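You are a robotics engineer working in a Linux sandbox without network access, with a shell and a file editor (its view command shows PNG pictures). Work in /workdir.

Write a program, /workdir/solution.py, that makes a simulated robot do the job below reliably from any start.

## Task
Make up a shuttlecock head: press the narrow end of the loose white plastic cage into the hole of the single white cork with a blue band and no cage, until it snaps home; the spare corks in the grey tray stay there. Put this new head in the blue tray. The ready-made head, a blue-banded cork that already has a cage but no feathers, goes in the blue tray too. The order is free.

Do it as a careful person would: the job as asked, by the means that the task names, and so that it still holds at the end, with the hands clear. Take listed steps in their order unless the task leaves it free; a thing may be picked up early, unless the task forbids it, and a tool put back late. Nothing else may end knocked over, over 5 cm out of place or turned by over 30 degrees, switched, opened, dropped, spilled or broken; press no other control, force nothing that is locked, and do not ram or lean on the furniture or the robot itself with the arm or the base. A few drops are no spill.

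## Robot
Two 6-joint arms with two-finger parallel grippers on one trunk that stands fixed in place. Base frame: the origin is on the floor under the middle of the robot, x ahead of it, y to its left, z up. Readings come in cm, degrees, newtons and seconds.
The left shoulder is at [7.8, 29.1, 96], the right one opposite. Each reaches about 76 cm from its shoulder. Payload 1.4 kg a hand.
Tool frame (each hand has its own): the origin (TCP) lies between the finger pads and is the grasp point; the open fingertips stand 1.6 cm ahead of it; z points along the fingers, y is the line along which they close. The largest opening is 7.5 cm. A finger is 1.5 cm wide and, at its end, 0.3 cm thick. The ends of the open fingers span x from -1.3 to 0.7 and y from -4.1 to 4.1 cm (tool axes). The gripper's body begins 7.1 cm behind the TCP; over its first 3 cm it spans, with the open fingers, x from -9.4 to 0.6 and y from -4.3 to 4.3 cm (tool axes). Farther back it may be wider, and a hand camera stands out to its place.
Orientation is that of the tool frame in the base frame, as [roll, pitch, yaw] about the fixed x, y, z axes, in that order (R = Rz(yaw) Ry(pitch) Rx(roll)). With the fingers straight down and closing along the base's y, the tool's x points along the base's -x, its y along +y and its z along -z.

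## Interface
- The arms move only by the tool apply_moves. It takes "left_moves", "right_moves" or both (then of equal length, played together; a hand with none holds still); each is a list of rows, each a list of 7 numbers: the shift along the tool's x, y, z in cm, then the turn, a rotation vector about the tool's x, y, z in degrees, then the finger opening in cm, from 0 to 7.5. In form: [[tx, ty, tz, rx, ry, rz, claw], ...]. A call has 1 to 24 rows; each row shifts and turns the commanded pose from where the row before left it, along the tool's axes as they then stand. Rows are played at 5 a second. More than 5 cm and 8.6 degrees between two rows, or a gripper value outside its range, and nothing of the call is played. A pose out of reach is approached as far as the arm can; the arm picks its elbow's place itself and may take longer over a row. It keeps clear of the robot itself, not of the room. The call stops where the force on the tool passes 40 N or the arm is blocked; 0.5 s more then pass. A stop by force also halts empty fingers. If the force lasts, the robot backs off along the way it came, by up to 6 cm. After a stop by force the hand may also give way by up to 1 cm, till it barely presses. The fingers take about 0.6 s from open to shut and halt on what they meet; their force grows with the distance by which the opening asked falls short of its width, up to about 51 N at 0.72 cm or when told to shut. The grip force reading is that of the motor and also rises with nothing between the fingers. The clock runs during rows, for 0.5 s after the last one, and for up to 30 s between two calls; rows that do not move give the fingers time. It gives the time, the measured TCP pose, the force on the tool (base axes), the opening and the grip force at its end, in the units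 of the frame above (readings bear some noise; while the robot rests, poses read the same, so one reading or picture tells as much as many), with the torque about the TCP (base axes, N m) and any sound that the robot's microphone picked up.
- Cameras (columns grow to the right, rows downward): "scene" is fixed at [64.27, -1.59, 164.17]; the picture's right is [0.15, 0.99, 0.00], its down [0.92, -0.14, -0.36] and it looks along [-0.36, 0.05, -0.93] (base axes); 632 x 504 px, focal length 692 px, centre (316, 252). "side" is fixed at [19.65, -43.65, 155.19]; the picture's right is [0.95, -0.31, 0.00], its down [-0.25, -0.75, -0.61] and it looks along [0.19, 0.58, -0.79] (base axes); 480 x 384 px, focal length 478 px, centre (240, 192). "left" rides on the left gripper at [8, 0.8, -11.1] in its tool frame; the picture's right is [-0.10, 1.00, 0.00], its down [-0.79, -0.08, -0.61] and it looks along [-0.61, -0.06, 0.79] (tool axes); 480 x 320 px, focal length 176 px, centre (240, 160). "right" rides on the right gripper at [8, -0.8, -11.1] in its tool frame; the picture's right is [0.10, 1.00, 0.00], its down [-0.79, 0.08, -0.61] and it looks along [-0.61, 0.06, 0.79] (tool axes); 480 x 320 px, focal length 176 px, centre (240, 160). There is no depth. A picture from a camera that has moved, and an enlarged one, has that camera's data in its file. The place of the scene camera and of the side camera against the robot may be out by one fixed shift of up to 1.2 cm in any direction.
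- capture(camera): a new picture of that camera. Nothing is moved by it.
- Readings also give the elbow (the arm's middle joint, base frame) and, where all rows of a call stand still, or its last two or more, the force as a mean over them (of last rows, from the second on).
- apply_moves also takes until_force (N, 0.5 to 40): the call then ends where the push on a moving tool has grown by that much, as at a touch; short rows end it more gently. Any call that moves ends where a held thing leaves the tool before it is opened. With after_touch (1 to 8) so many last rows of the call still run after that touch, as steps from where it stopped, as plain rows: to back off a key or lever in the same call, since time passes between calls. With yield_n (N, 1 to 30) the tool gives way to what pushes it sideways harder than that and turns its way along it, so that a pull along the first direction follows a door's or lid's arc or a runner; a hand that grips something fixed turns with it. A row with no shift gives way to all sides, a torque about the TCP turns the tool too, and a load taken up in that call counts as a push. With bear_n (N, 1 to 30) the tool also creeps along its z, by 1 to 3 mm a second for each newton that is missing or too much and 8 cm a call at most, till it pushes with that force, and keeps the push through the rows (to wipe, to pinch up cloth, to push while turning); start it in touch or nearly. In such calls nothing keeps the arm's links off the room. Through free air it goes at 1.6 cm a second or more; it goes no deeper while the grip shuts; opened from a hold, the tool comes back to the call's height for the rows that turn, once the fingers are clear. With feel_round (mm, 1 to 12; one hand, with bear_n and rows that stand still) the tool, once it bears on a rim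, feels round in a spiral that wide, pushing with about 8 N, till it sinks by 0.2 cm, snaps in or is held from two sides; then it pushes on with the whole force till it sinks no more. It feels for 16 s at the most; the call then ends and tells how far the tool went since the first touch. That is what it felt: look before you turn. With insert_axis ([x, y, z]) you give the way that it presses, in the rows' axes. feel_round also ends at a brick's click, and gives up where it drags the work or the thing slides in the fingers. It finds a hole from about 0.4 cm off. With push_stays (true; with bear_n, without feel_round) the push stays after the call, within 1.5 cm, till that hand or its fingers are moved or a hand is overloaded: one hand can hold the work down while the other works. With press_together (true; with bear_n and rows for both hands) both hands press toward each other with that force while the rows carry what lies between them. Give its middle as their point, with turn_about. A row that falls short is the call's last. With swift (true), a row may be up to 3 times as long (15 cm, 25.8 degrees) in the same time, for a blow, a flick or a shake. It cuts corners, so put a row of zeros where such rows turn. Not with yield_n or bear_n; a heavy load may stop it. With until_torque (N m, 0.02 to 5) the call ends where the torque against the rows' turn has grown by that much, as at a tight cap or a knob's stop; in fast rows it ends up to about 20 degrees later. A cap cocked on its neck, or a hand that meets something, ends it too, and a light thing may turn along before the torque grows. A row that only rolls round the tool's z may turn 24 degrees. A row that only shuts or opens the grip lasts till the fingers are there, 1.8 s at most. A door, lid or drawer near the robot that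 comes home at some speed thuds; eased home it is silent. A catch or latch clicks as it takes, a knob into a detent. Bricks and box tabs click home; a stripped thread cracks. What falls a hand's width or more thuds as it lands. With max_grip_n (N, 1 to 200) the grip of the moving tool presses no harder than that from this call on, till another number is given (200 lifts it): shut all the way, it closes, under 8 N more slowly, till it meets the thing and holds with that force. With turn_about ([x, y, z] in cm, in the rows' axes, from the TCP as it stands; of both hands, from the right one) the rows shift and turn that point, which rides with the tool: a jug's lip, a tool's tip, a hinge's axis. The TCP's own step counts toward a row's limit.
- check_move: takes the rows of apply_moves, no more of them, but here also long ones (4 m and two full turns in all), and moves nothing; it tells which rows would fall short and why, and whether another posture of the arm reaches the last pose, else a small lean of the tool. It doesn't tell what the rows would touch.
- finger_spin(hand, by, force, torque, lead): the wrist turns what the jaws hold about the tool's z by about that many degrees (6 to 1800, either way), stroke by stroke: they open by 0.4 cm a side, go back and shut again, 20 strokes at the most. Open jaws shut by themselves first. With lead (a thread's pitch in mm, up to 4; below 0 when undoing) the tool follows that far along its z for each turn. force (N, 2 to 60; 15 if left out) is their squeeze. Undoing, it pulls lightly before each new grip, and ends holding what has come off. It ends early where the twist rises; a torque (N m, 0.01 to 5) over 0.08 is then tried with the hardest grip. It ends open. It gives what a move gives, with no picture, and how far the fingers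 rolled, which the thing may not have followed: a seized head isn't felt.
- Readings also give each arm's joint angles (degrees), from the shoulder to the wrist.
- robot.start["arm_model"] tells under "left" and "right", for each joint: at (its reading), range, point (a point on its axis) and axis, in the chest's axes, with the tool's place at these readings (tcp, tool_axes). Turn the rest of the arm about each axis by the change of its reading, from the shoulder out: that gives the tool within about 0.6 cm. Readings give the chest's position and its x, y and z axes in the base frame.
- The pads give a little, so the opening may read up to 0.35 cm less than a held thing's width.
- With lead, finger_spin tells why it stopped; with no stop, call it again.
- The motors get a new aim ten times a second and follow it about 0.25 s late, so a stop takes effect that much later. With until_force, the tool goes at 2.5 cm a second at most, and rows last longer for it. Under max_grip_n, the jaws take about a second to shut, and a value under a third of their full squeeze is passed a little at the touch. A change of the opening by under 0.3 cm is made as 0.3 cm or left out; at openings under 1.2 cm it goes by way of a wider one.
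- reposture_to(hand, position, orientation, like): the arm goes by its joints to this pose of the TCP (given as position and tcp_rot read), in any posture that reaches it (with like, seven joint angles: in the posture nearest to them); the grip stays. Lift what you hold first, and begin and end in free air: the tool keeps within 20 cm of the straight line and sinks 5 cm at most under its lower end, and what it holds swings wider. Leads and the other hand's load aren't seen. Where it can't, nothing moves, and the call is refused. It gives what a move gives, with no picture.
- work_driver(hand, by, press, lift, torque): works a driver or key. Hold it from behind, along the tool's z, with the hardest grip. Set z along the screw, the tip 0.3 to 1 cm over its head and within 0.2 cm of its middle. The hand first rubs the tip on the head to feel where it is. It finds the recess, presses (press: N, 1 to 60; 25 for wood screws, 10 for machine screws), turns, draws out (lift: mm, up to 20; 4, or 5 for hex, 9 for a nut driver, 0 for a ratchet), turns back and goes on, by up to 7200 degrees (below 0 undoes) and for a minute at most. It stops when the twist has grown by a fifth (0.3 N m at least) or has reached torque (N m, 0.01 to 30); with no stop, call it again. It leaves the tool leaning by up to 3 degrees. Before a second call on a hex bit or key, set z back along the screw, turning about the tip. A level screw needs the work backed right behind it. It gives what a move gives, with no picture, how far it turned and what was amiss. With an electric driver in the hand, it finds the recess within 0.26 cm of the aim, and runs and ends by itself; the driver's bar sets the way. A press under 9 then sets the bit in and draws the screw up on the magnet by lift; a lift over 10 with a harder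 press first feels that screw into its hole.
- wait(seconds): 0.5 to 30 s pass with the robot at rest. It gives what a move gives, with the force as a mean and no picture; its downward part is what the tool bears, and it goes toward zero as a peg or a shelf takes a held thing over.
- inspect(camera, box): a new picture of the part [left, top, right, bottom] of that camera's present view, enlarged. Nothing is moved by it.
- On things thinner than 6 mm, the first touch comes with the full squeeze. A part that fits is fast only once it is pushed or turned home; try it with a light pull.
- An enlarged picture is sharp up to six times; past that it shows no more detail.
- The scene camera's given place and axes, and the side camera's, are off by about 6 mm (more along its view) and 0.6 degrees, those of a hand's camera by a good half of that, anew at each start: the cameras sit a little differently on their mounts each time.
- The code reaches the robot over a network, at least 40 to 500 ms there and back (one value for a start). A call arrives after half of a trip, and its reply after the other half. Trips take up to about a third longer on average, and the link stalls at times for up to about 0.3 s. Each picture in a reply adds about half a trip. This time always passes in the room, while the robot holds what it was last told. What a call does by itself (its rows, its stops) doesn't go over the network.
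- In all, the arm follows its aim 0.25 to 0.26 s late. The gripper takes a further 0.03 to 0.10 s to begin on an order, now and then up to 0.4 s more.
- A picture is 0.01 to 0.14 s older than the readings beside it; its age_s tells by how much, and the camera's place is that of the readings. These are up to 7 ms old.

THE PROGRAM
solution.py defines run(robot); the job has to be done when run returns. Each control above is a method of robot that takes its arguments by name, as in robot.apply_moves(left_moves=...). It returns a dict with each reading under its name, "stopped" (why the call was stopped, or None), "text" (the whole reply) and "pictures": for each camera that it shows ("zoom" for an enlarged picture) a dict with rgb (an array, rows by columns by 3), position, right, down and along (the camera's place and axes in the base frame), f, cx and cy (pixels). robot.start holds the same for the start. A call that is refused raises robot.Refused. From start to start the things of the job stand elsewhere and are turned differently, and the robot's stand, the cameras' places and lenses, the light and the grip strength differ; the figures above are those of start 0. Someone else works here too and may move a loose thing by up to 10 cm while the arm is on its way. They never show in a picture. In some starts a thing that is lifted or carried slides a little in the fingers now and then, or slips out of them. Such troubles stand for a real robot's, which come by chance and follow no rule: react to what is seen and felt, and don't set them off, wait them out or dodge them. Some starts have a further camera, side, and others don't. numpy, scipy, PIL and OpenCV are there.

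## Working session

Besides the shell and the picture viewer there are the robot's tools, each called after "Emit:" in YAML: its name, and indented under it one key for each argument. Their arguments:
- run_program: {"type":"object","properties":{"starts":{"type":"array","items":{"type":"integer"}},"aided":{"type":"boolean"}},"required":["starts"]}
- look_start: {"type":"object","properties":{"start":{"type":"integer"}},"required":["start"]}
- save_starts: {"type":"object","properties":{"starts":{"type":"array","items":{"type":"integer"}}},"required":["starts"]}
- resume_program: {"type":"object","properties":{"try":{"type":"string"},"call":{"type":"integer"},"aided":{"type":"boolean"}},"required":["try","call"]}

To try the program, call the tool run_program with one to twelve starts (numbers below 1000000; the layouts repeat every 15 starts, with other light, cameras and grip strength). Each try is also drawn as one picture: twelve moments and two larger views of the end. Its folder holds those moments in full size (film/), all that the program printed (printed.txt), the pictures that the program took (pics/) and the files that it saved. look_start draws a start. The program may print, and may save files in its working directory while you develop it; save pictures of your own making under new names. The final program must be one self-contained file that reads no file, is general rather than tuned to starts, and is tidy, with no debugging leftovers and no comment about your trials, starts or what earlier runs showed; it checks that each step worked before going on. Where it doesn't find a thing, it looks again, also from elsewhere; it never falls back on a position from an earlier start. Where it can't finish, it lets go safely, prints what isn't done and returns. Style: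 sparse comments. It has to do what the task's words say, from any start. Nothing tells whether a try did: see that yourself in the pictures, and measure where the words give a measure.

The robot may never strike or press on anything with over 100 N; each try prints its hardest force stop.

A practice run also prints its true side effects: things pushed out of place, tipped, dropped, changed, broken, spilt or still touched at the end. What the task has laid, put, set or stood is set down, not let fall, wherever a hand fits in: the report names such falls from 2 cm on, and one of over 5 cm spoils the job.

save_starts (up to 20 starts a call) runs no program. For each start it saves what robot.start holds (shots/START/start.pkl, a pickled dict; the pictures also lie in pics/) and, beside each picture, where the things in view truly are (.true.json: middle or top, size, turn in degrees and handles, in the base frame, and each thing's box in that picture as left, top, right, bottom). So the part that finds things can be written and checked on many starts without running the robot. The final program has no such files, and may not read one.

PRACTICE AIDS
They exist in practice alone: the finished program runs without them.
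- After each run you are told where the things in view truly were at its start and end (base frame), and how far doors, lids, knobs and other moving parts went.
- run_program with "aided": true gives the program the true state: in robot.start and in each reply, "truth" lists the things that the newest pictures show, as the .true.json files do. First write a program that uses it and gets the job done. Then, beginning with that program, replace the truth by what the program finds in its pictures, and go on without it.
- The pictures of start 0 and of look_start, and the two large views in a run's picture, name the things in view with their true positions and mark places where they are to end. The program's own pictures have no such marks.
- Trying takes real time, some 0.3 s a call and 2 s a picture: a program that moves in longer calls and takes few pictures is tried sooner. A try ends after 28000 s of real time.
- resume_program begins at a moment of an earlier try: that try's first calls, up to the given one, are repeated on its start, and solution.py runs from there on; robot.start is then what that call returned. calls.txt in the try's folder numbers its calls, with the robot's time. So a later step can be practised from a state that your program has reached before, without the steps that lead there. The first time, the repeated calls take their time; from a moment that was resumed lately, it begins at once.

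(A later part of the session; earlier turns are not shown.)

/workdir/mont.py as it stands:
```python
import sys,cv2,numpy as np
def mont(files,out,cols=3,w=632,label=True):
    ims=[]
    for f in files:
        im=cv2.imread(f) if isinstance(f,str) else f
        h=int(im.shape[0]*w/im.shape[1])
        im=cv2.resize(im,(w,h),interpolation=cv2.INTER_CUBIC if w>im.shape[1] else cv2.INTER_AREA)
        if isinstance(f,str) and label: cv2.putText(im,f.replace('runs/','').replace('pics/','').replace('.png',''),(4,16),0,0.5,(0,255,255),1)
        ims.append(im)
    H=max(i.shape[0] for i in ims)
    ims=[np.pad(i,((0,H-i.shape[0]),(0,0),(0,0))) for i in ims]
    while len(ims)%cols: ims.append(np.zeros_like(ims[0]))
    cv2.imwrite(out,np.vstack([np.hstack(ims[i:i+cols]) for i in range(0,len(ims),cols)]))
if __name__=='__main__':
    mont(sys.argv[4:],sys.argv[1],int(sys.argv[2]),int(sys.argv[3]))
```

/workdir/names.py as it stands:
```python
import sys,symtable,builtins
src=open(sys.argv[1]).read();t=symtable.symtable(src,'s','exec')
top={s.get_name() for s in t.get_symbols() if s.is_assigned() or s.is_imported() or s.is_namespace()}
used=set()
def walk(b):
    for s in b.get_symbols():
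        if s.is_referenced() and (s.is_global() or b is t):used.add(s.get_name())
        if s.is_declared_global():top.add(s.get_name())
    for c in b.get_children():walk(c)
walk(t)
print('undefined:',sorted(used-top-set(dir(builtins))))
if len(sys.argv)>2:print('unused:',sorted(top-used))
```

Emit:
run_program:
  starts: [0,4,8,13]
  aided: true

```text
start 0: the program crashed; ended at 7 s after 4 calls; force stops 0; side effects: none; picture: runs/010_start0/film.png
truly, at the start (base frame, cm): blue-banded cork middle [52.7, 9.5, 76.1], turned 122.0 degrees; heads tray middle [37.2, -15.8, 76.7], turned 20.0 degrees; head cork middle [57.3, 16.1, 76.3], turned 84.0 degrees; stalk frame middle [45.0, 20.0, 77.0], turned -90.0 degrees; stalk frame middle [57.6, 18.7, 76.6], turned 84.0 degrees; clear tape roll middle [57.7, -0.2, 75.7], turned -90.0 degrees; feather middle [61.9, -17.0, 75.2], turned -98.0 degrees; feather middle [46.7, 48.0, 76.1], turned -140.0 degrees; feather middle [47.7, 48.1, 76.2], turned -145.0 degrees; feather middle [46.0, 48.3, 75.2], turned -170.0 degrees; bare cork middle [64.4, 4.5, 76.3], turned -90.0 degrees; feather middle [63.5, -16.7, 75.3], turned -85.0 degrees; black-banded cork middle [65.4, 10.1, 76.2], turned -31.0 degrees
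truly, at the end (base frame, cm): blue-banded cork middle [52.7, 9.5, 76.1], turned 122.0 degrees; heads tray middle [37.2, -15.8, 76.7], turned 20.0 degrees; head cork middle [57.3, 16.1, 76.3], turned 84.0 degrees; stalk frame middle [45.0, 20.0, 77.0], turned -90.0 degrees; stalk frame middle [57.6, 18.7, 76.6], turned 84.0 degrees; black-banded cork middle [65.4, 10.1, 76.2], turned -31.0 degrees; clear tape roll middle [57.7, -0.2, 75.7], turned -90.0 degrees; bare cork middle [64.4, 4.5, 76.3], turned -90.0 degrees; labelled cork middle [80.1, 27.6, 76.0], turned -90.0 degrees; white feather middle [78.8, 3.0, 78.0], turned -100.0 degrees; white feather middle [78.6, 2.9, 77.2], turned -100.0 degrees; black-banded cork middle [81.2, 29.8, 76.0], turned -90.0 degrees; white feather middle [79.1, 3.1, 78.6], turned -100.0 degrees; white feather middle [79.6, 3.1, 79.0], turned -100.0 degrees; marked shuttlecock middle [81.3, 6.2, 76.3], turned -100.0 degrees; cork band middle [74.8, 45.2, 76.8], turned -90.0 degrees
yaw -23.685547546994766 lean 12
[2.9] r p[ 30.16 -29.94  98.02] lag[0.16 0.06 0.02] rot[-0.4  0.2 -0.3] F[4.4, 0.5, 1.5] o7.49 G0.1  
[6.1] l p[45.27 19.88 84.62] lag[ 0.27 -0.12  0.62] rot[-0.06 -0.63  0.13] F[-1.7, 0.0, 1.8] o7.49 G0.0  
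    truth: blue-b [52.7, 9.5, 76.1] y122.0 t0; stalk  [45.0, 20.0, 77.0] y-90.0 t0
Traceback (most recent call last):
  File "solution.py", line 282, in run
    try: go(robot)
         ~~^^^^^^^
  File "solution.py", line 296, in go
    p,R=seecage(robot,L,c,'hover')
        ~~~~~~~^^^^^^^^^^^^^^^^^^^
  File "solution.py", line 278, in seecage
    p,R,v,W,e=fitcage(pic,p,np.eye(3))
              ^^^^^^^
NameError: name 'fitcage' is not defined

start 4: the program crashed; ended at 7 s after 4 calls; force stops 0; side effects: none; picture: runs/010_start4/film.png
truly, at the start (base frame, cm): blue-banded cork middle [59.6, 11.1, 76.1], turned 108.0 degrees; heads tray middle [39.7, -19.8, 76.7], turned 117.0 degrees; head cork middle [57.3, 16.1, 76.3], turned 84.0 degrees; stalk frame middle [45.0, 20.0, 77.0], turned -90.0 degrees; clear tape roll middle [57.7, -0.1, 75.7], turned -90.0 degrees; stalk frame middle [57.6, 18.7, 76.6], turned 84.0 degrees; feather middle [46.6, 48.0, 76.1], turned -140.0 degrees; feather middle [61.9, -17.0, 75.2], turned -98.0 degrees; feather middle [47.6, 48.1, 76.2], turned -145.0 degrees; feather middle [45.9, 48.3, 75.2], turned -170.0 degrees; feather middle [63.5, -16.7, 75.3], turned -85.0 degrees; feather middle [46.2, 50.0, 75.2], turned -172.0 degrees; feather middle [44.0, 52.5, 76.1], turned -122.0 degrees; feather middle [50.0, 48.8, 75.9], turned 173.0 degrees; feather middle [47.7, 49.9, 76.0], turned 165.0 degrees; feather middle [46.9, 51.4, 76.8], turned 175.0 degrees
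truly, at the end (base frame, cm): blue-banded cork middle [59.6, 11.1, 76.1], turned 108.0 degrees; heads tray middle [39.7, -19.8, 76.7], turned 117.0 degrees; head cork middle [57.3, 16.1, 76.3], turned 84.0 degrees; stalk frame middle [45.0, 20.0, 77.0], turned -90.0 degrees; stalk frame middle [57.6, 18.7, 76.6], turned 84.0 degrees; black-banded cork middle [65.4, 10.1, 76.2], turned -31.0 degrees; cork band middle [66.1, 9.6, 76.4], turned -31.0 degrees; clear tape roll middle [57.7, -0.1, 75.7], turned -90.0 degrees; bare cork middle [64.4, 4.6, 76.3], turned -90.0 degrees; feather middle [46.6, 48.0, 76.1], turned -140.0 degrees; feather middle [47.6, 48.1, 76.2], turned -145.0 degrees; feather middle [50.0, 48.8, 75.9], turned 173.0 degrees; feather middle [50.2, 49.9, 75.7], turned -177.0 degrees; feather middle [47.7, 49.9, 76.0], turned 165.0 degrees; feather middle [49.8, 51.2, 76.0], turned -170.0 degrees; feather middle [47.3, 50.5, 76.2], turned 126.0 degrees
yaw -19.432765635178775 lean 27
[2.6] r p[ 30.05 -29.93  97.93] lag[ 0.05  0.07 -0.07] rot[-0.2  0.5 -0.1] F[3.4, 0.4, 2.0] o7.5 G0.1  
[6.5] l p[45.16 20.26 84.52] lag[0.16 0.26 0.52] rot[-0.13 -0.38  0.83] F[0.3, 0.8, 1.8] o7.5 G0.0  
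    truth: blue-b [59.6, 11.1, 76.1] y108.0 t0; stalk  [45.0, 20.0, 77.0] y-90.0 t0
Traceback (most recent call last):
  File "solution.py", line 282, in run
    try: go(robot)
         ~~^^^^^^^
  File "solution.py", line 296, in go
    p,R=seecage(robot,L,c,'hover')
        ~~~~~~~^^^^^^^^^^^^^^^^^^^
  File "solution.py", line 278, in seecage
    p,R,v,W,e=fitcage(pic,p,np.eye(3))
              ^^^^^^^
NameError: name 'fitcage' is not defined

start 8: the program crashed; ended at 6 s after 4 calls; force stops 0; side effects: none; picture: runs/010_start8/film.png
truly, at the start (base frame, cm): blue-banded cork middle [30.8, 3.1, 76.1], turned 76.0 degrees; heads tray middle [45.2, -22.9, 76.7], turned 175.0 degrees; head cork middle [52.3, 16.1, 76.3], turned 84.0 degrees; stalk frame middle [40.0, 20.0, 77.0], turned -90.0 degrees; clear tape roll middle [52.7, -0.2, 75.7], turned -90.0 degrees; stalk frame middle [52.6, 18.7, 76.6], turned 84.0 degrees; feather middle [56.9, -17.0, 75.2], turned -98.0 degrees; feather middle [58.5, -16.7, 75.3], turned -85.0 degrees; bare cork middle [59.4, 4.5, 76.3], turned -90.0 degrees; feather middle [41.7, 48.0, 76.1], turned -140.0 degrees; feather middle [42.7, 48.1, 76.2], turned -145.0 degrees; feather middle [41.0, 48.3, 75.2], turned -170.0 degrees; black-banded cork middle [60.4, 10.1, 76.2], turned -31.0 degrees; cork band middle [61.1, 9.6, 76.4], turned -31.0 degrees; feather middle [41.2, 50.0, 75.2], turned -172.0 degrees; feather middle [45.0, 48.8, 75.9], turned 173.0 degrees
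truly, at the end (base frame, cm): blue-banded cork middle [30.8, 3.1, 76.1], turned 76.0 degrees; heads tray middle [45.2, -22.9, 76.7], turned 175.0 degrees; head cork middle [52.3, 16.1, 76.3], turned 84.0 degrees; stalk frame middle [40.0, 20.0, 77.0], turned -90.0 degrees; stalk frame middle [52.6, 18.7, 76.6], turned 84.0 degrees; black-banded cork middle [60.4, 10.1, 76.2], turned -31.0 degrees; cork band middle [61.1, 9.6, 76.4], turned -31.0 degrees; clear tape roll middle [52.7, -0.2, 75.7], turned -90.0 degrees; bare cork middle [59.4, 4.5, 76.3], turned -90.0 degrees; feather middle [41.7, 48.0, 76.1], turned -140.0 degrees; feather middle [39.1, 52.5, 76.1], turned -122.0 degrees; cork label middle [75.1, 27.6, 77.1], turned -50.0 degrees; cork band middle [75.1, 27.6, 76.8], turned -90.0 degrees; loose cork band middle [75.2, 25.6, 75.2], turned 2.0 degrees; labelled cork middle [75.1, 27.6, 76.0], turned -90.0 degrees; feather middle [56.9, -17.0, 75.2], turned -98.0 degrees
yaw -47.332552628993376 lean 3
[2.4] r p[ 30.02 -29.99  97.87] lag[ 0.02  0.01 -0.13] rot[-0.6  0.4  0. ] F[3.3, 1.0, 2.3] o7.5 G0.1  
[5.5] l p[40.11 19.93 84.4 ] lag[ 0.11 -0.07  0.4 ] rot[ 0.04 -0.64  0.16] F[-2.0, 0.0, 0.4] o7.5 G0.0  
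    truth: blue-b [30.8, 3.1, 76.1] y76.0 t0; stalk  [40.0, 20.0, 77.0] y-90.0 t0
Traceback (most recent call last):
  File "solution.py", line 282, in run
    try: go(robot)
         ~~^^^^^^^
  File "solution.py", line 296, in go
    p,R=seecage(robot,L,c,'hover')
        ~~~~~~~^^^^^^^^^^^^^^^^^^^
  File "solution.py", line 278, in seecage
    p,R,v,W,e=fitcage(pic,p,np.eye(3))
              ^^^^^^^
NameError: name 'fitcage' is not defined

start 13: the program crashed; ended at 7 s after 4 calls; force stops 0; side effects: none; picture: runs/010_start13/film.png
truly, at the start (base frame, cm): blue-banded cork middle [33.8, 1.3, 76.1], turned 96.0 degrees; heads tray middle [37.2, -11.3, 76.7], turned 9.0 degrees; head cork middle [57.3, 16.1, 76.3], turned 84.0 degrees; stalk frame middle [45.0, 20.0, 77.0], turned -90.0 degrees; stalk frame middle [57.6, 18.7, 76.6], turned 84.0 degrees; feather middle [46.6, 48.0, 76.1], turned -140.0 degrees; feather middle [47.6, 48.1, 76.2], turned -145.0 degrees; feather middle [45.9, 48.3, 75.2], turned -170.0 degrees; feather middle [46.2, 50.0, 75.2], turned -172.0 degrees; feather middle [50.0, 48.8, 75.9], turned 173.0 degrees; feather middle [44.0, 52.5, 76.1], turned -122.0 degrees; feather middle [47.7, 49.9, 76.0], turned 165.0 degrees; clear tape roll middle [57.7, -0.1, 75.7], turned -90.0 degrees; feather middle [45.3, 51.6, 75.3], turned -170.0 degrees; feather middle [46.9, 51.4, 76.8], turned 175.0 degrees; feather middle [47.3, 50.5, 76.2], turned 126.0 degrees
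truly, at the end (base frame, cm): blue-banded cork middle [33.8, 1.3, 76.1], turned 96.0 degrees; heads tray middle [37.2, -11.3, 76.7], turned 9.0 degrees; head cork middle [57.3, 16.1, 76.3], turned 84.0 degrees; stalk frame middle [45.0, 20.0, 77.0], turned -90.0 degrees; stalk frame middle [57.6, 18.7, 76.6], turned 84.0 degrees; black-banded cork middle [65.4, 10.1, 76.2], turned -31.0 degrees; cork band middle [66.1, 9.6, 76.4], turned -31.0 degrees; clear tape roll middle [57.7, -0.1, 75.7], turned -90.0 degrees; bare cork middle [64.4, 4.6, 76.3], turned -90.0 degrees; feather middle [46.6, 48.0, 76.1], turned -140.0 degrees; feather middle [47.6, 48.1, 76.2], turned -145.0 degrees; feather middle [45.9, 48.3, 75.2], turned -170.0 degrees; feather middle [50.0, 48.8, 75.9], turned 173.0 degrees; feather middle [46.2, 50.0, 75.2], turned -172.0 degrees; feather middle [49.5, 48.5, 75.4], turned 108.0 degrees; feather middle [50.2, 49.9, 75.7], turned -177.0 degrees
yaw -45.932875383336224 lean 3
[2.9] r p[ 29.98 -30.    97.95] lag[-0.02  0.   -0.05] rot[-0.5  0.2  0. ] F[4.5, 1.1, 2.0] o7.51 G0.1  
[5.8] l p[44.88 20.22 84.26] lag[-0.12  0.22  0.26] rot[0.21 0.07 0.74] F[-6.3, 2.3, 1.3] o7.51 G0.0  
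    truth: blue-b [33.8, 1.3, 76.1] y96.0 t0; stalk  [45.0, 20.0, 77.0] y-90.0 t0
Traceback (most recent call last):
  File "solution.py", line 282, in run
    try: go(robot)
         ~~^^^^^^^
  File "solution.py", line 296, in go
    p,R=seecage(robot,L,c,'hover')
        ~~~~~~~^^^^^^^^^^^^^^^^^^^
  File "solution.py", line 278, in seecage
    p,R,v,W,e=fitcage(pic,p,np.eye(3))
              ^^^^^^^
NameError: name 'fitcage' is not defined
```

```bash
cd /workdir; cat src/a_base.py src/b_arm.py dev/devlib.py dev/vis0.py dev/fit0.py dev/e7.py > solution.py; python3 names.py solution.py; rm -rf runs/009* runs/010*
```

```text
undefined: ['rvec']
```

Emit:
run_program:
  starts: [0,4,8,13]
  aided: true

```text
start 0: the program ran to its end; ended at 64 s after 73 calls; force stops 0; side effects: frame is still touched; picture: runs/011_start0/film.png
truly, at the start (base frame, cm): blue-banded cork middle [52.7, 9.5, 76.1], turned 122.0 degrees; heads tray middle [37.2, -15.8, 76.7], turned 20.0 degrees; head cork middle [57.3, 16.1, 76.3], turned 84.0 degrees; stalk frame middle [45.0, 20.0, 77.0], turned -90.0 degrees; stalk frame middle [57.6, 18.7, 76.6], turned 84.0 degrees; clear tape roll middle [57.7, -0.2, 75.7], turned -90.0 degrees; feather middle [61.9, -17.0, 75.2], turned -98.0 degrees; feather middle [46.7, 48.0, 76.1], turned -140.0 degrees; feather middle [47.7, 48.1, 76.2], turned -145.0 degrees; feather middle [46.0, 48.3, 75.2], turned -170.0 degrees; bare cork middle [64.4, 4.5, 76.3], turned -90.0 degrees; feather middle [63.5, -16.7, 75.3], turned -85.0 degrees; black-banded cork middle [65.4, 10.1, 76.2], turned -31.0 degrees
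truly, at the end (base frame, cm): blue-banded cork middle [51.0, 10.0, 76.6], turned 100.0 degrees; heads tray middle [37.2, -15.8, 76.7], turned 20.0 degrees; head cork middle [57.3, 16.1, 76.3], turned 84.0 degrees; stalk frame middle [51.5, 9.9, 79.2], turned -86.0 degrees; stalk frame middle [57.6, 18.7, 76.6], turned 84.0 degrees; clear tape roll middle [57.7, -0.2, 75.7], turned -90.0 degrees; black-banded cork middle [65.4, 10.1, 76.2], turned -31.0 degrees; bare cork middle [64.4, 4.5, 76.3], turned -90.0 degrees; white feather middle [79.1, 3.1, 78.6], turned -100.0 degrees; white feather middle [79.6, 3.1, 79.0], turned -100.0 degrees; white feather middle [79.5, 2.2, 75.5], turned -100.0 degrees; white feather middle [80.4, 2.9, 79.0], turned -100.0 degrees; feather middle [61.9, -17.0, 75.2], turned -98.0 degrees; marked shuttlecock middle [81.3, 6.2, 76.3], turned -100.0 degrees; white feather middle [80.3, 2.0, 75.4], turned -100.0 degrees; feather middle [63.5, -16.7, 75.3], turned -85.0 degrees
lue-b [52.7, 9.5, 76.1] y122.0 t0; stalk  [52.8, 9.5, 79.6] y-90.0 t1
[40.7] l p[52.55  9.05 81.7 ] lag[ 0.2  -0.04  0.86] rot[-0.59 -0.45 -0.09] F[-0.1, 0.1, 1.2] o3.8 G51.0  
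    truth: blue-b [52.7, 9.5, 76.1] y122.0 t0; stalk  [53.0, 9.4, 79.6] y-90.0 t0
[42.6] l p[52.72  9.   81.37] lag[ 0.52 -0.14  0.83] rot[-0.83 -1.   -0.09] F[5.2, -1.0, 2.1] o3.8 G50.6  
    truth: blue-b [52.9, 9.4, 76.2] y121.0 t10; stalk  [53.2, 9.3, 79.3] y-90.0 t1
[44.5] l p[52.67  8.86 81.26] lag[ 0.71 -0.37  1.02] rot[-1.16 -1.51 -0.11] F[0.3, 0.0, 4.2] o3.8 G51.4  
    truth: blue-b [52.9, 9.3, 76.2] y120.0 t15; stalk  [53.2, 9.1, 79.2] y-90.0 t2
[46.4] l p[52.61  8.91 81.26] lag[ 0.9  -0.52  1.32] rot[-1.36 -1.97 -0.12] F[6.1, -3.7, 3.9] o3.8 G50.6  
    truth: blue-b [52.9, 9.4, 76.2] y120.0 t14; stalk  [53.1, 9.1, 79.2] y-90.0 t2
[48.3] l p[52.52  8.96 81.23] lag[ 1.   -0.67  1.59] rot[-1.56 -2.43 -0.12] F[6.3, -3.0, 6.2] o3.8 G51.1  
    truth: blue-b [52.9, 9.4, 76.2] y120.0 t14; stalk  [53.1, 9.1, 79.2] y-90.0 t3
[50.1] l p[52.53  9.1  81.2 ] lag[ 1.21 -0.73  1.86] rot[-1.72 -2.8  -0.02] F[7.0, -3.6, 6.9] o3.8 G50.6  
    truth: blue-b [52.9, 9.4, 76.2] y121.0 t13; stalk  [53.0, 9.1, 79.2] y-90.0 t3
[52.5] l p[52.52  9.12 81.14] lag[ 1.71 -0.94  2.84] rot[-2.47 -4.49 -0.02] F[6.3, -2.5, 8.7] o3.8 G50.7  
      F 3 depth 0.06 lat [-0.01  0.02 -0.  ] rot [-0.16 -0.37  0.  ]
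[53.9] l p[52.5   9.11 81.05] lag[ 2.22 -1.18  3.78] rot[-3.06 -5.81 -0.01] F[1.9, -0.6, 10.6] o3.8 G51.3  
      F 6 depth 0.15 lat [-0.04  0.01 -0.  ] rot [-0.16 -0.37  0.  ]
[55.3] l p[52.51  9.03 80.99] lag[ 2.78 -1.51  4.73] rot[-3.69 -7.23 -0.11] F[-1.2, -0.3, 12.8] o3.8 G51.0  
      F 9 depth 0.21 lat [-0.03 -0.06 -0.  ] rot [-0.2  -0.46 -0.1 ]
[56.7] l p[52.47  9.04 80.38] lag[ 3.31 -1.75  5.11] rot[-4.06 -8.54 -0.16] F[-4.8, 2.0, 11.9] o3.76 G50.7  ['heard: snap']
      F 12 depth 0.82 lat [-0.11 -0.04 -0.01] rot [ 0.01 -0.44 -0.14]
[59.1] l p[52.52  9.12 80.67] lag[ 1.2  -0.71  1.33] rot[-1.76 -3.11 -0.09] F[-2.9, 1.9, 3.2] o3.76 G51.5  
    truth: blue-b [52.4, 9.3, 76.2] y100.0 t7; stalk  [52.8, 9.3, 78.8] y-86.0 t7
[61.4] l p[50.75 10.   82.23] lag[-0.57  0.17 -1.11] rot[0.22 1.16 0.04] F[0.9, -0.8, -3.3] o3.76 G51.3  
    truth: blue-b [50.2, 10.3, 77.6] y100.0 t12; stalk  [50.8, 10.2, 80.2] y-86.0 t12
[63.7] l p[51.28  9.57 81.13] lag[-0.04 -0.26  0.79] rot[-0.58 -0.67 -0.16] F[2.5, -0.8, 1.6] o3.76 G51.2  
RESULT lean 12 F 12 heard ['heard: snap'] depth 0.82 lat 0.12 Fz 11.9 G 50.7

start 4: the program ran to its end; ended at 41 s after 58 calls; force stops 0; side effects: frame is still touched; picture: runs/011_start4/film.png
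truly, at the start (base frame, cm): blue-banded cork middle [59.6, 11.1, 76.1], turned 108.0 degrees; heads tray middle [39.7, -19.8, 76.7], turned 117.0 degrees; head cork middle [57.3, 16.1, 76.3], turned 84.0 degrees; stalk frame middle [45.0, 20.0, 77.0], turned -90.0 degrees; clear tape roll middle [57.7, -0.1, 75.7], turned -90.0 degrees; stalk frame middle [57.6, 18.7, 76.6], turned 84.0 degrees; feather middle [46.6, 48.0, 76.1], turned -140.0 degrees; feather middle [61.9, -17.0, 75.2], turned -98.0 degrees; feather middle [47.6, 48.1, 76.2], turned -145.0 degrees; feather middle [45.9, 48.3, 75.2], turned -170.0 degrees; feather middle [63.5, -16.7, 75.3], turned -85.0 degrees; feather middle [46.2, 50.0, 75.2], turned -172.0 degrees; feather middle [44.0, 52.5, 76.1], turned -122.0 degrees; feather middle [50.0, 48.8, 75.9], turned 173.0 degrees; feather middle [47.7, 49.9, 76.0], turned 165.0 degrees; feather middle [46.9, 51.4, 76.8], turned 175.0 degrees
truly, at the end (base frame, cm): blue-banded cork middle [63.5, 9.7, 82.9], turned 70.0 degrees; heads tray middle [39.7, -19.8, 76.7], turned 117.0 degrees; head cork middle [57.3, 16.1, 76.3], turned 84.0 degrees; stalk frame middle [60.9, 10.6, 82.9], turned -111.0 degrees; stalk frame middle [57.6, 18.7, 76.6], turned 84.0 degrees; black-banded cork middle [65.4, 10.1, 76.2], turned -31.0 degrees; cork band middle [66.1, 9.6, 76.4], turned -31.0 degrees; bare cork middle [64.4, 4.6, 76.3], turned -90.0 degrees; clear tape roll middle [57.7, -0.1, 75.7], turned -90.0 degrees; white feather middle [78.8, 3.0, 78.0], turned -100.0 degrees; white feather middle [78.6, 2.9, 77.2], turned -100.0 degrees; white feather middle [79.1, 3.1, 78.6], turned -100.0 degrees; white feather middle [78.6, 2.7, 76.4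], turned -100.0 degrees; white feather middle [79.6, 3.1, 79.0], turned -100.0 degrees; white feather middle [78.9, 2.5, 75.8], turned -100.0 degrees; white feather middle [80.4, 2.9, 79.0], turned -100.0 degrees
 G52.0  
    truth: blue-b [59.6, 11.1, 76.1] y108.0 t0; stalk  [59.5, 11.1, 79.8] y-90.0 t3
[24.3] l p[58.49 10.77 82.99] lag[-0.03  0.15  0.4 ] rot[-0.27 -0.25 -0.26] F[-9.8, 3.5, 1.0] o3.77 G51.9  
    truth: blue-b [59.6, 11.1, 76.1] y108.0 t0; stalk  [59.6, 11.1, 79.9] y-90.0 t3
[25.4] l p[58.5  10.77 82.97] lag[0.05 0.13 0.67] rot[-0.27 -0.25 -0.26] F[-2.8, 1.3, 1.6] o3.77 G51.9  
    truth: blue-b [59.6, 11.1, 76.1] y108.0 t0; stalk  [59.6, 11.1, 79.9] y-90.0 t3
[26.6] l p[58.62 10.71 82.91] lag[0.24 0.05 0.9 ] rot[-0.4  -0.63 -0.26] F[1.7, -0.2, 1.8] o3.77 G51.4  
    truth: blue-b [59.6, 11.1, 76.1] y108.0 t0; stalk  [59.7, 11.0, 79.8] y-90.0 t3
[27.7] l p[58.5  10.77 82.42] lag[0.23 0.03 0.7 ] rot[-0.37 -0.54 -0.26] F[5.5, -1.5, 3.1] o3.77 G51.3  
    truth: blue-b [59.6, 11.1, 76.2] y107.0 t0; stalk  [59.6, 11.1, 79.3] y-90.0 t3
[28.9] l p[58.69 10.75 82.38] lag[ 0.49 -0.01  0.95] rot[-0.44 -1.04 -0.11] F[4.0, -1.5, 1.2] o3.77 G52.1  
    truth: blue-b [59.7, 11.1, 76.2] y108.0 t4; stalk  [59.8, 11.1, 79.3] y-89.0 t3
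[30.0] l p[58.59 10.82 81.96] lag[0.56 0.04 0.82] rot[-0.47 -1.13 -0.11] F[4.7, -0.5, 2.6] o3.76 G50.9  
    truth: blue-b [59.5, 11.3, 76.2] y119.0 t4; stalk  [59.6, 11.1, 78.9] y-88.0 t4
[31.5] l p[58.52 10.75 81.8 ] lag[ 2.09 -0.64  2.52] rot[-1.93 -5.3  -0.1 ] F[8.2, -1.5, 5.6] o3.76 G50.4  
      F 3 depth 0.17 lat [-0.04 -0.08  0.  ] rot [ 0.13 -0.15  0.01]
[32.7] l p[58.42 10.85 81.63] lag[ 3.67 -1.18  4.07] rot[-3.5  -9.01 -0.13] F[2.1, -1.0, 7.2] o3.76 G50.7  
      F 6 depth 0.36 lat [-0.1   0.    0.02] rot [ 0.14  0.16 -0.05]
[34.0] l p[58.   10.85 81.44] lag[ 4.99 -1.84  5.45] rot[ -4.63 -12.45  -0.18] F[1.5, -0.2, 10.3] o3.76 G50.0  
      F 9 depth 0.63 lat [-0.46 -0.02  0.1 ] rot [ 0.61  0.75 -0.09]
[35.2] l p[56.82 11.24 81.09] lag[ 5.6  -2.13  6.53] rot[ -5.06 -13.59  -0.06] F[3.0, 0.5, 13.2] o3.76 G51.2  
      F 12 depth 1.25 lat [-1.51  0.33  0.35] rot [ 1.75  3.63 -0.  ]
[37.5] l p[57.32 11.16 79.98] lag[-0.71  0.38 -1.16] rot[0.79 1.61 0.09] F[-1.6, 0.9, -3.2] o3.74 G49.7  
    truth: blue-b [62.5, 10.0, 79.3] y75.0 t88; stalk  [59.9, 10.9, 79.4] y-109.0 t91
[39.0] l p[57.66 11.09 83.99] lag[-0.37  0.31 -1.15] rot[0.57 0.94 0.19] F[-0.1, 0.1, -1.9] o3.74 G49.7  
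    truth: blue-b [62.8, 9.9, 83.3] y74.0 t89; stalk  [60.2, 10.8, 83.3] y-110.0 t92
[40.5] l p[58.33 10.82 83.29] lag[0.3  0.04 1.15] rot[-0.08 -1.05  0.2 ] F[0.9, 0.2, 2.8] o3.74 G50.0  
RESULT lean 27 F 12 heard [] depth 1.25 lat 1.59 Fz 13.2 G 51.2

start 8: the program ran to its end; ended at 35 s after 50 calls; force stops 0; side effects: frame is still touched; picture: runs/011_start8/film.png
truly, at the start (base frame, cm): blue-banded cork middle [30.8, 3.1, 76.1], turned 76.0 degrees; heads tray middle [45.2, -22.9, 76.7], turned 175.0 degrees; head cork middle [52.3, 16.1, 76.3], turned 84.0 degrees; stalk frame middle [40.0, 20.0, 77.0], turned -90.0 degrees; clear tape roll middle [52.7, -0.2, 75.7], turned -90.0 degrees; stalk frame middle [52.6, 18.7, 76.6], turned 84.0 degrees; feather middle [56.9, -17.0, 75.2], turned -98.0 degrees; feather middle [58.5, -16.7, 75.3], turned -85.0 degrees; bare cork middle [59.4, 4.5, 76.3], turned -90.0 degrees; feather middle [41.7, 48.0, 76.1], turned -140.0 degrees; feather middle [42.7, 48.1, 76.2], turned -145.0 degrees; feather middle [41.0, 48.3, 75.2], turned -170.0 degrees; black-banded cork middle [60.4, 10.1, 76.2], turned -31.0 degrees; cork band middle [61.1, 9.6, 76.4], turned -31.0 degrees; feather middle [41.2, 50.0, 75.2], turned -172.0 degrees; feather middle [45.0, 48.8, 75.9], turned 173.0 degrees
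truly, at the end (base frame, cm): blue-banded cork middle [30.8, 3.1, 77.2], turned 77.0 degrees; heads tray middle [45.2, -22.9, 76.7], turned 175.0 degrees; head cork middle [52.3, 16.1, 76.3], turned 84.0 degrees; stalk frame middle [30.8, 3.1, 79.8], turned -90.0 degrees; clear tape roll middle [52.7, -0.2, 75.7], turned -90.0 degrees; stalk frame middle [52.6, 18.7, 76.6], turned 84.0 degrees; bare cork middle [59.4, 4.5, 76.3], turned -90.0 degrees; black-banded cork middle [60.4, 10.1, 76.2], turned -31.0 degrees; cork band middle [61.1, 9.6, 76.4], turned -31.0 degrees; feather middle [56.9, -17.0, 75.2], turned -98.0 degrees; feather middle [58.5, -16.7, 75.3], turned -85.0 degrees; round label middle [67.4, -9.3, 75.3], turned -95.0 degrees; loose cork band middle [67.0, -14.1, 75.3], turned -85.0 degrees; white feather middle [73.6, 2.9, 77.2], turned -100.0 degrees; white feather middle [73.8, 3.0, 78.0], turned -100.0 degrees; white feather middle [73.6, 2.7, 76.4], turned -100.0 degrees
, 1.5] o3.83 G58.2  
    truth: blue-b [30.8, 3.1, 76.1] y76.0 t0; stalk  [30.8, 3.1, 80.1] y-90.0 t0
[19.6] l p[30.3   2.86 82.19] lag[ 0.22 -0.26  0.53] rot[-0.67  0.15 -0.03] F[1.3, 1.4, 1.4] o3.83 G57.5  
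    truth: blue-b [30.8, 3.1, 76.1] y76.0 t0; stalk  [30.8, 3.1, 79.7] y-90.0 t0
[20.6] l p[30.34  2.89 81.87] lag[ 0.26 -0.21  0.51] rot[-0.81  0.01 -0.03] F[2.2, -0.8, 1.2] o3.83 G57.9  
    truth: blue-b [30.8, 3.1, 76.1] y76.0 t0; stalk  [30.8, 3.1, 79.4] y-90.0 t0
[21.6] l p[30.34  2.87 81.66] lag[ 0.25 -0.22  0.6 ] rot[-0.81  0.01 -0.03] F[0.7, 1.0, 1.2] o3.83 G58.2  
    truth: blue-b [30.8, 3.1, 76.2] y76.0 t1; stalk  [30.9, 3.0, 79.2] y-90.0 t0
[22.5] l p[30.29  2.83 81.36] lag[ 0.25 -0.29  0.6 ] rot[-0.74  0.08 -0.03] F[0.2, 0.1, 1.6] o3.83 G57.7  
    truth: blue-b [30.8, 3.1, 76.2] y77.0 t1; stalk  [30.8, 3.0, 78.9] y-90.0 t0
[23.8] l p[30.28  2.82 81.32] lag[ 0.4  -0.44  1.14] rot[-1.18 -0.39 -0.02] F[5.4, -5.0, 4.7] o3.83 G57.6  
      F 3 depth 0.04 lat [-0.01 -0.01  0.  ] rot [-0.07 -0.07 -0.  ]
[25.0] l p[30.26  2.84 81.24] lag[ 0.55 -0.56  1.63] rot[-1.63 -0.87  0.  ] F[0.8, -0.2, 8.5] o3.83 G57.6  
      F 6 depth 0.12 lat [-0.03  0.02 -0.  ] rot [-0.15 -0.14 -0.  ]
[26.1] l p[30.23  2.83 81.21] lag[ 0.7  -0.72  2.16] rot[-1.87 -1.42 -0.06] F[-0.8, 1.8, 10.0] o3.83 G58.5  
      F 9 depth 0.15 lat [-0.06  0.01 -0.  ] rot [-0.01 -0.28 -0.08]
[27.3] l p[30.2   2.83 81.2 ] lag[ 0.85 -0.88  2.72] rot[-2.3  -1.75 -0.05] F[-1.6, 0.3, 12.5] o3.83 G57.8  
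      F 12 depth 0.16 lat [-0.09  0.01 -0.  ] rot [-0.08 -0.21 -0.09]
[28.5] l p[30.21  2.81 81.17] lag[ 1.05 -1.06  3.24] rot[-2.6  -2.08 -0.03] F[-1.0, 1.9, 14.9] o3.83 G57.8  
      F 15 depth 0.19 lat [-0.08 -0.01 -0.  ] rot [-0.01 -0.14 -0.09]
[29.6] l p[30.19  2.82 81.03] lag[ 1.23 -1.22  3.66] rot[-2.97 -2.49 -0.02] F[-0.7, 0.8, 18.3] o3.83 G58.3  ['heard: snap']
      F 18 depth 0.33 lat [-0.1   0.01 -0.  ] rot [-0.01 -0.14 -0.09]
[31.8] l p[30.33  2.86 81.24] lag[ 0.29 -0.26  0.49] rot[-0.83 -0.27 -0.02] F[1.6, -2.2, 0.1] o3.83 G57.6  
    truth: blue-b [30.8, 3.0, 76.2] y77.0 t0; stalk  [30.8, 3.0, 78.8] y-90.0 t0
[33.3] l p[29.92  3.23 84.33] lag[-0.12  0.11 -0.42] rot[ 0.28  0.75 -0.11] F[0.2, 0.9, -2.2] o3.83 G57.6  
    truth: blue-b [30.4, 3.5, 79.2] y77.0 t1; stalk  [30.4, 3.5, 81.9] y-90.0 t1
[34.6] l p[30.27  2.89 82.25] lag[ 0.23 -0.23  0.5 ] rot[-0.68 -0.13 -0.01] F[0.4, 0.1, 1.8] o3.83 G58.4  
RESULT lean 3 F 18 heard ['heard: snap'] depth 0.33 lat 0.10 Fz 18.3 G 58.3

start 13: the program ran to its end; ended at 52 s after 67 calls; force stops 0; side effects: frame is still touched; picture: runs/011_start13/film.png
truly, at the start (base frame, cm): blue-banded cork middle [33.8, 1.3, 76.1], turned 96.0 degrees; heads tray middle [37.2, -11.3, 76.7], turned 9.0 degrees; head cork middle [57.3, 16.1, 76.3], turned 84.0 degrees; stalk frame middle [45.0, 20.0, 77.0], turned -90.0 degrees; stalk frame middle [57.6, 18.7, 76.6], turned 84.0 degrees; feather middle [46.6, 48.0, 76.1], turned -140.0 degrees; feather middle [47.6, 48.1, 76.2], turned -145.0 degrees; feather middle [45.9, 48.3, 75.2], turned -170.0 degrees; feather middle [46.2, 50.0, 75.2], turned -172.0 degrees; feather middle [50.0, 48.8, 75.9], turned 173.0 degrees; feather middle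 [44.0, 52.5, 76.1], turned -122.0 degrees; feather middle [47.7, 49.9, 76.0], turned 165.0 degrees; clear tape roll middle [57.7, -0.1, 75.7], turned -90.0 degrees; feather middle [45.3, 51.6, 75.3], turned -170.0 degrees; feather middle [46.9, 51.4, 76.8], turned 175.0 degrees; feather middle [47.3, 50.5, 76.2], turned 126.0 degrees
truly, at the end (base frame, cm): blue-banded cork middle [33.8, 1.5, 76.2], turned 91.0 degrees; heads tray middle [37.2, -11.3, 76.7], turned 9.0 degrees; head cork middle [57.3, 16.1, 76.3], turned 84.0 degrees; stalk frame middle [33.4, 1.7, 78.8], turned -68.0 degrees; clear tape roll middle [57.7, -0.1, 75.7], turned -90.0 degrees; stalk frame middle [57.6, 18.7, 76.6], turned 84.0 degrees; bare cork middle [64.4, 4.6, 76.3], turned -90.0 degrees; black-banded cork middle [65.4, 10.1, 76.2], turned -31.0 degrees; cork band middle [66.1, 9.6, 76.4], turned -31.0 degrees; feather middle [61.9, -17.0, 75.2], turned -98.0 degrees; feather middle [63.5, -16.7, 75.3], turned -85.0 degrees; round label middle [72.4, -9.3, 75.3], turned -95.0 degrees; loose cork band middle [72.0, -14.1, 75.3], turned -85.0 degrees
76.1] y96.0 t0; stalk  [33.8, 1.3, 79.8] y-68.0 t7
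[31.2] l p[33.27 -0.23 82.27] lag[ 0.06 -0.14  0.67] rot[-0.69 -0.05 -0.  ] F[-1.1, 0.6, 1.6] o3.82 G51.9  
    truth: blue-b [33.8, 1.3, 76.1] y96.0 t0; stalk  [33.8, 1.3, 79.6] y-68.0 t8
[32.7] l p[33.31 -0.26 81.97] lag[ 0.07 -0.16  0.67] rot[-0.76 -0.12 -0.  ] F[-0.5, 2.1, 0.3] o3.82 G51.9  
    truth: blue-b [33.8, 1.3, 76.1] y96.0 t0; stalk  [33.9, 1.3, 79.3] y-68.0 t8
[34.3] l p[33.44 -0.31 81.89] lag[ 0.22 -0.2   0.89] rot[-0.91 -0.4   0.01] F[1.5, 0.0, 3.2] o3.82 G52.0  
    truth: blue-b [33.9, 1.2, 76.2] y96.0 t5; stalk  [34.0, 1.2, 79.3] y-68.0 t8
[35.8] l p[33.66 -0.49 81.79] lag[ 0.52 -0.42  1.09] rot[-1.21 -1.1   0.05] F[1.4, -1.1, 3.3] o3.82 G52.0  
    truth: blue-b [34.1, 1.2, 76.2] y95.0 t16; stalk  [34.3, 1.0, 79.2] y-68.0 t9
[37.4] l p[33.6  -0.4  81.77] lag[ 0.68 -0.46  1.37] rot[-1.29 -1.31  0.07] F[4.0, -3.3, 7.2] o3.82 G51.8  
    truth: blue-b [34.1, 1.2, 76.2] y94.0 t14; stalk  [34.3, 1.1, 79.2] y-68.0 t9
[38.9] l p[33.53 -0.39 81.75] lag[ 0.83 -0.54  1.65] rot[-1.44 -1.59 -0.02] F[1.9, -3.0, 7.3] o3.82 G52.2  
    truth: blue-b [34.0, 1.2, 76.2] y93.0 t13; stalk  [34.2, 1.1, 79.2] y-68.0 t9
[40.5] l p[33.43 -0.38 81.74] lag[ 0.9  -0.62  1.93] rot[-1.58 -1.72 -0.02] F[3.7, -2.2, 8.8] o3.82 G51.5  
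    truth: blue-b [34.0, 1.2, 76.2] y92.0 t13; stalk  [34.2, 1.2, 79.2] y-68.0 t10
[42.0] l p[33.26 -0.4  81.69] lag[ 0.9  -0.68  2.18] rot[-1.8  -1.93 -0.12] F[3.2, -1.3, 11.3] o3.82 G51.8  
    truth: blue-b [34.0, 1.2, 76.2] y91.0 t9; stalk  [33.9, 1.1, 79.1] y-68.0 t10
[44.0] l p[33.06 -0.26 81.62] lag[ 0.76 -0.67  2.75] rot[-1.7  -2.01 -0.24] F[-2.3, 2.6, 5.4] o3.82 G52.4  
      F 3 depth 0.04 lat [-0.2   0.14 -0.04] rot [ 0.43  0.13 -0.06]
[45.3] l p[33.04 -0.19 81.23] lag[ 0.8  -0.75  3.  ] rot[-1.74 -2.09 -0.18] F[1.4, -2.8, 13.9] o3.82 G51.4  ['heard: snap']
      F 6 depth 0.41 lat [-0.27  0.24 -0.05] rot [0.71 0.27 0.05]
[47.6] l p[33.08 -0.22 81.3 ] lag[ 0.72 -0.5   1.79] rot[-1.24 -1.8  -0.07] F[1.2, -1.3, 8.1] o3.82 G51.9  
    truth: blue-b [34.3, 1.1, 76.2] y91.0 t11; stalk  [33.8, 1.3, 78.8] y-69.0 t11
[49.5] l p[32.29  0.73 82.72] lag[-0.07  0.45 -0.79] rot[ 1.23  0.4  -0.17] F[1.1, -0.7, -2.5] o3.82 G51.4  
    truth: blue-b [33.2, 2.2, 77.5] y91.0 t8; stalk  [32.9, 2.3, 80.1] y-68.0 t8
[51.5] l p[32.72  0.14 81.36] lag[ 0.36 -0.14  0.85] rot[-0.29 -0.9  -0.18] F[1.0, -0.3, 3.4] o3.82 G52.1  
RESULT lean 3 F 6 heard ['heard: snap'] depth 0.41 lat 0.36 Fz 13.9 G 51.4
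```

```bash
cd /workdir; python3 - <<'E'
import pickle,cv2,numpy as np
from mont import mont
ims=[]
for s in (0,4,8,13):
    D=pickle.load(open(f'runs/011_start{s}/data.pkl','rb'))
    tags=[d['tag'] for d in D];print(s,tags)
    ix=[tags.index('gripped'),tags.index('servo'),tags.index('down'),tags.index('unloaded')-1,tags.index('up')]
    ims+=[D[i]['z']['rgb'][...,::-1].copy() for i in ix]
mont(ims,'v/a.png',5,320)
E
```

```text
0 ['hover', 'pre', 'gripped', 'lifted', 'servo', 'servo', 'servo', 'servo', 'servo', 'servo', 'servo', 'down', 'down', 'down', 'down', 'down', 'down', 'down', 'down', 'unloaded', 'up']
4 ['hover', 'pre', 'gripped', 'lifted', 'servo', 'servo', 'servo', 'servo', 'servo', 'down', 'down', 'down', 'down', 'down', 'unloaded', 'up']
8 ['hover', 'pre', 'gripped', 'lifted', 'servo', 'servo', 'servo', 'down', 'down', 'down', 'down', 'unloaded', 'up']
13 ['hover', 'pre', 'gripped', 'lifted', 'servo', 'servo', 'servo', 'servo', 'servo', 'down', 'down', 'down', 'down', 'down', 'down', 'down', 'down', 'unloaded', 'up']
```

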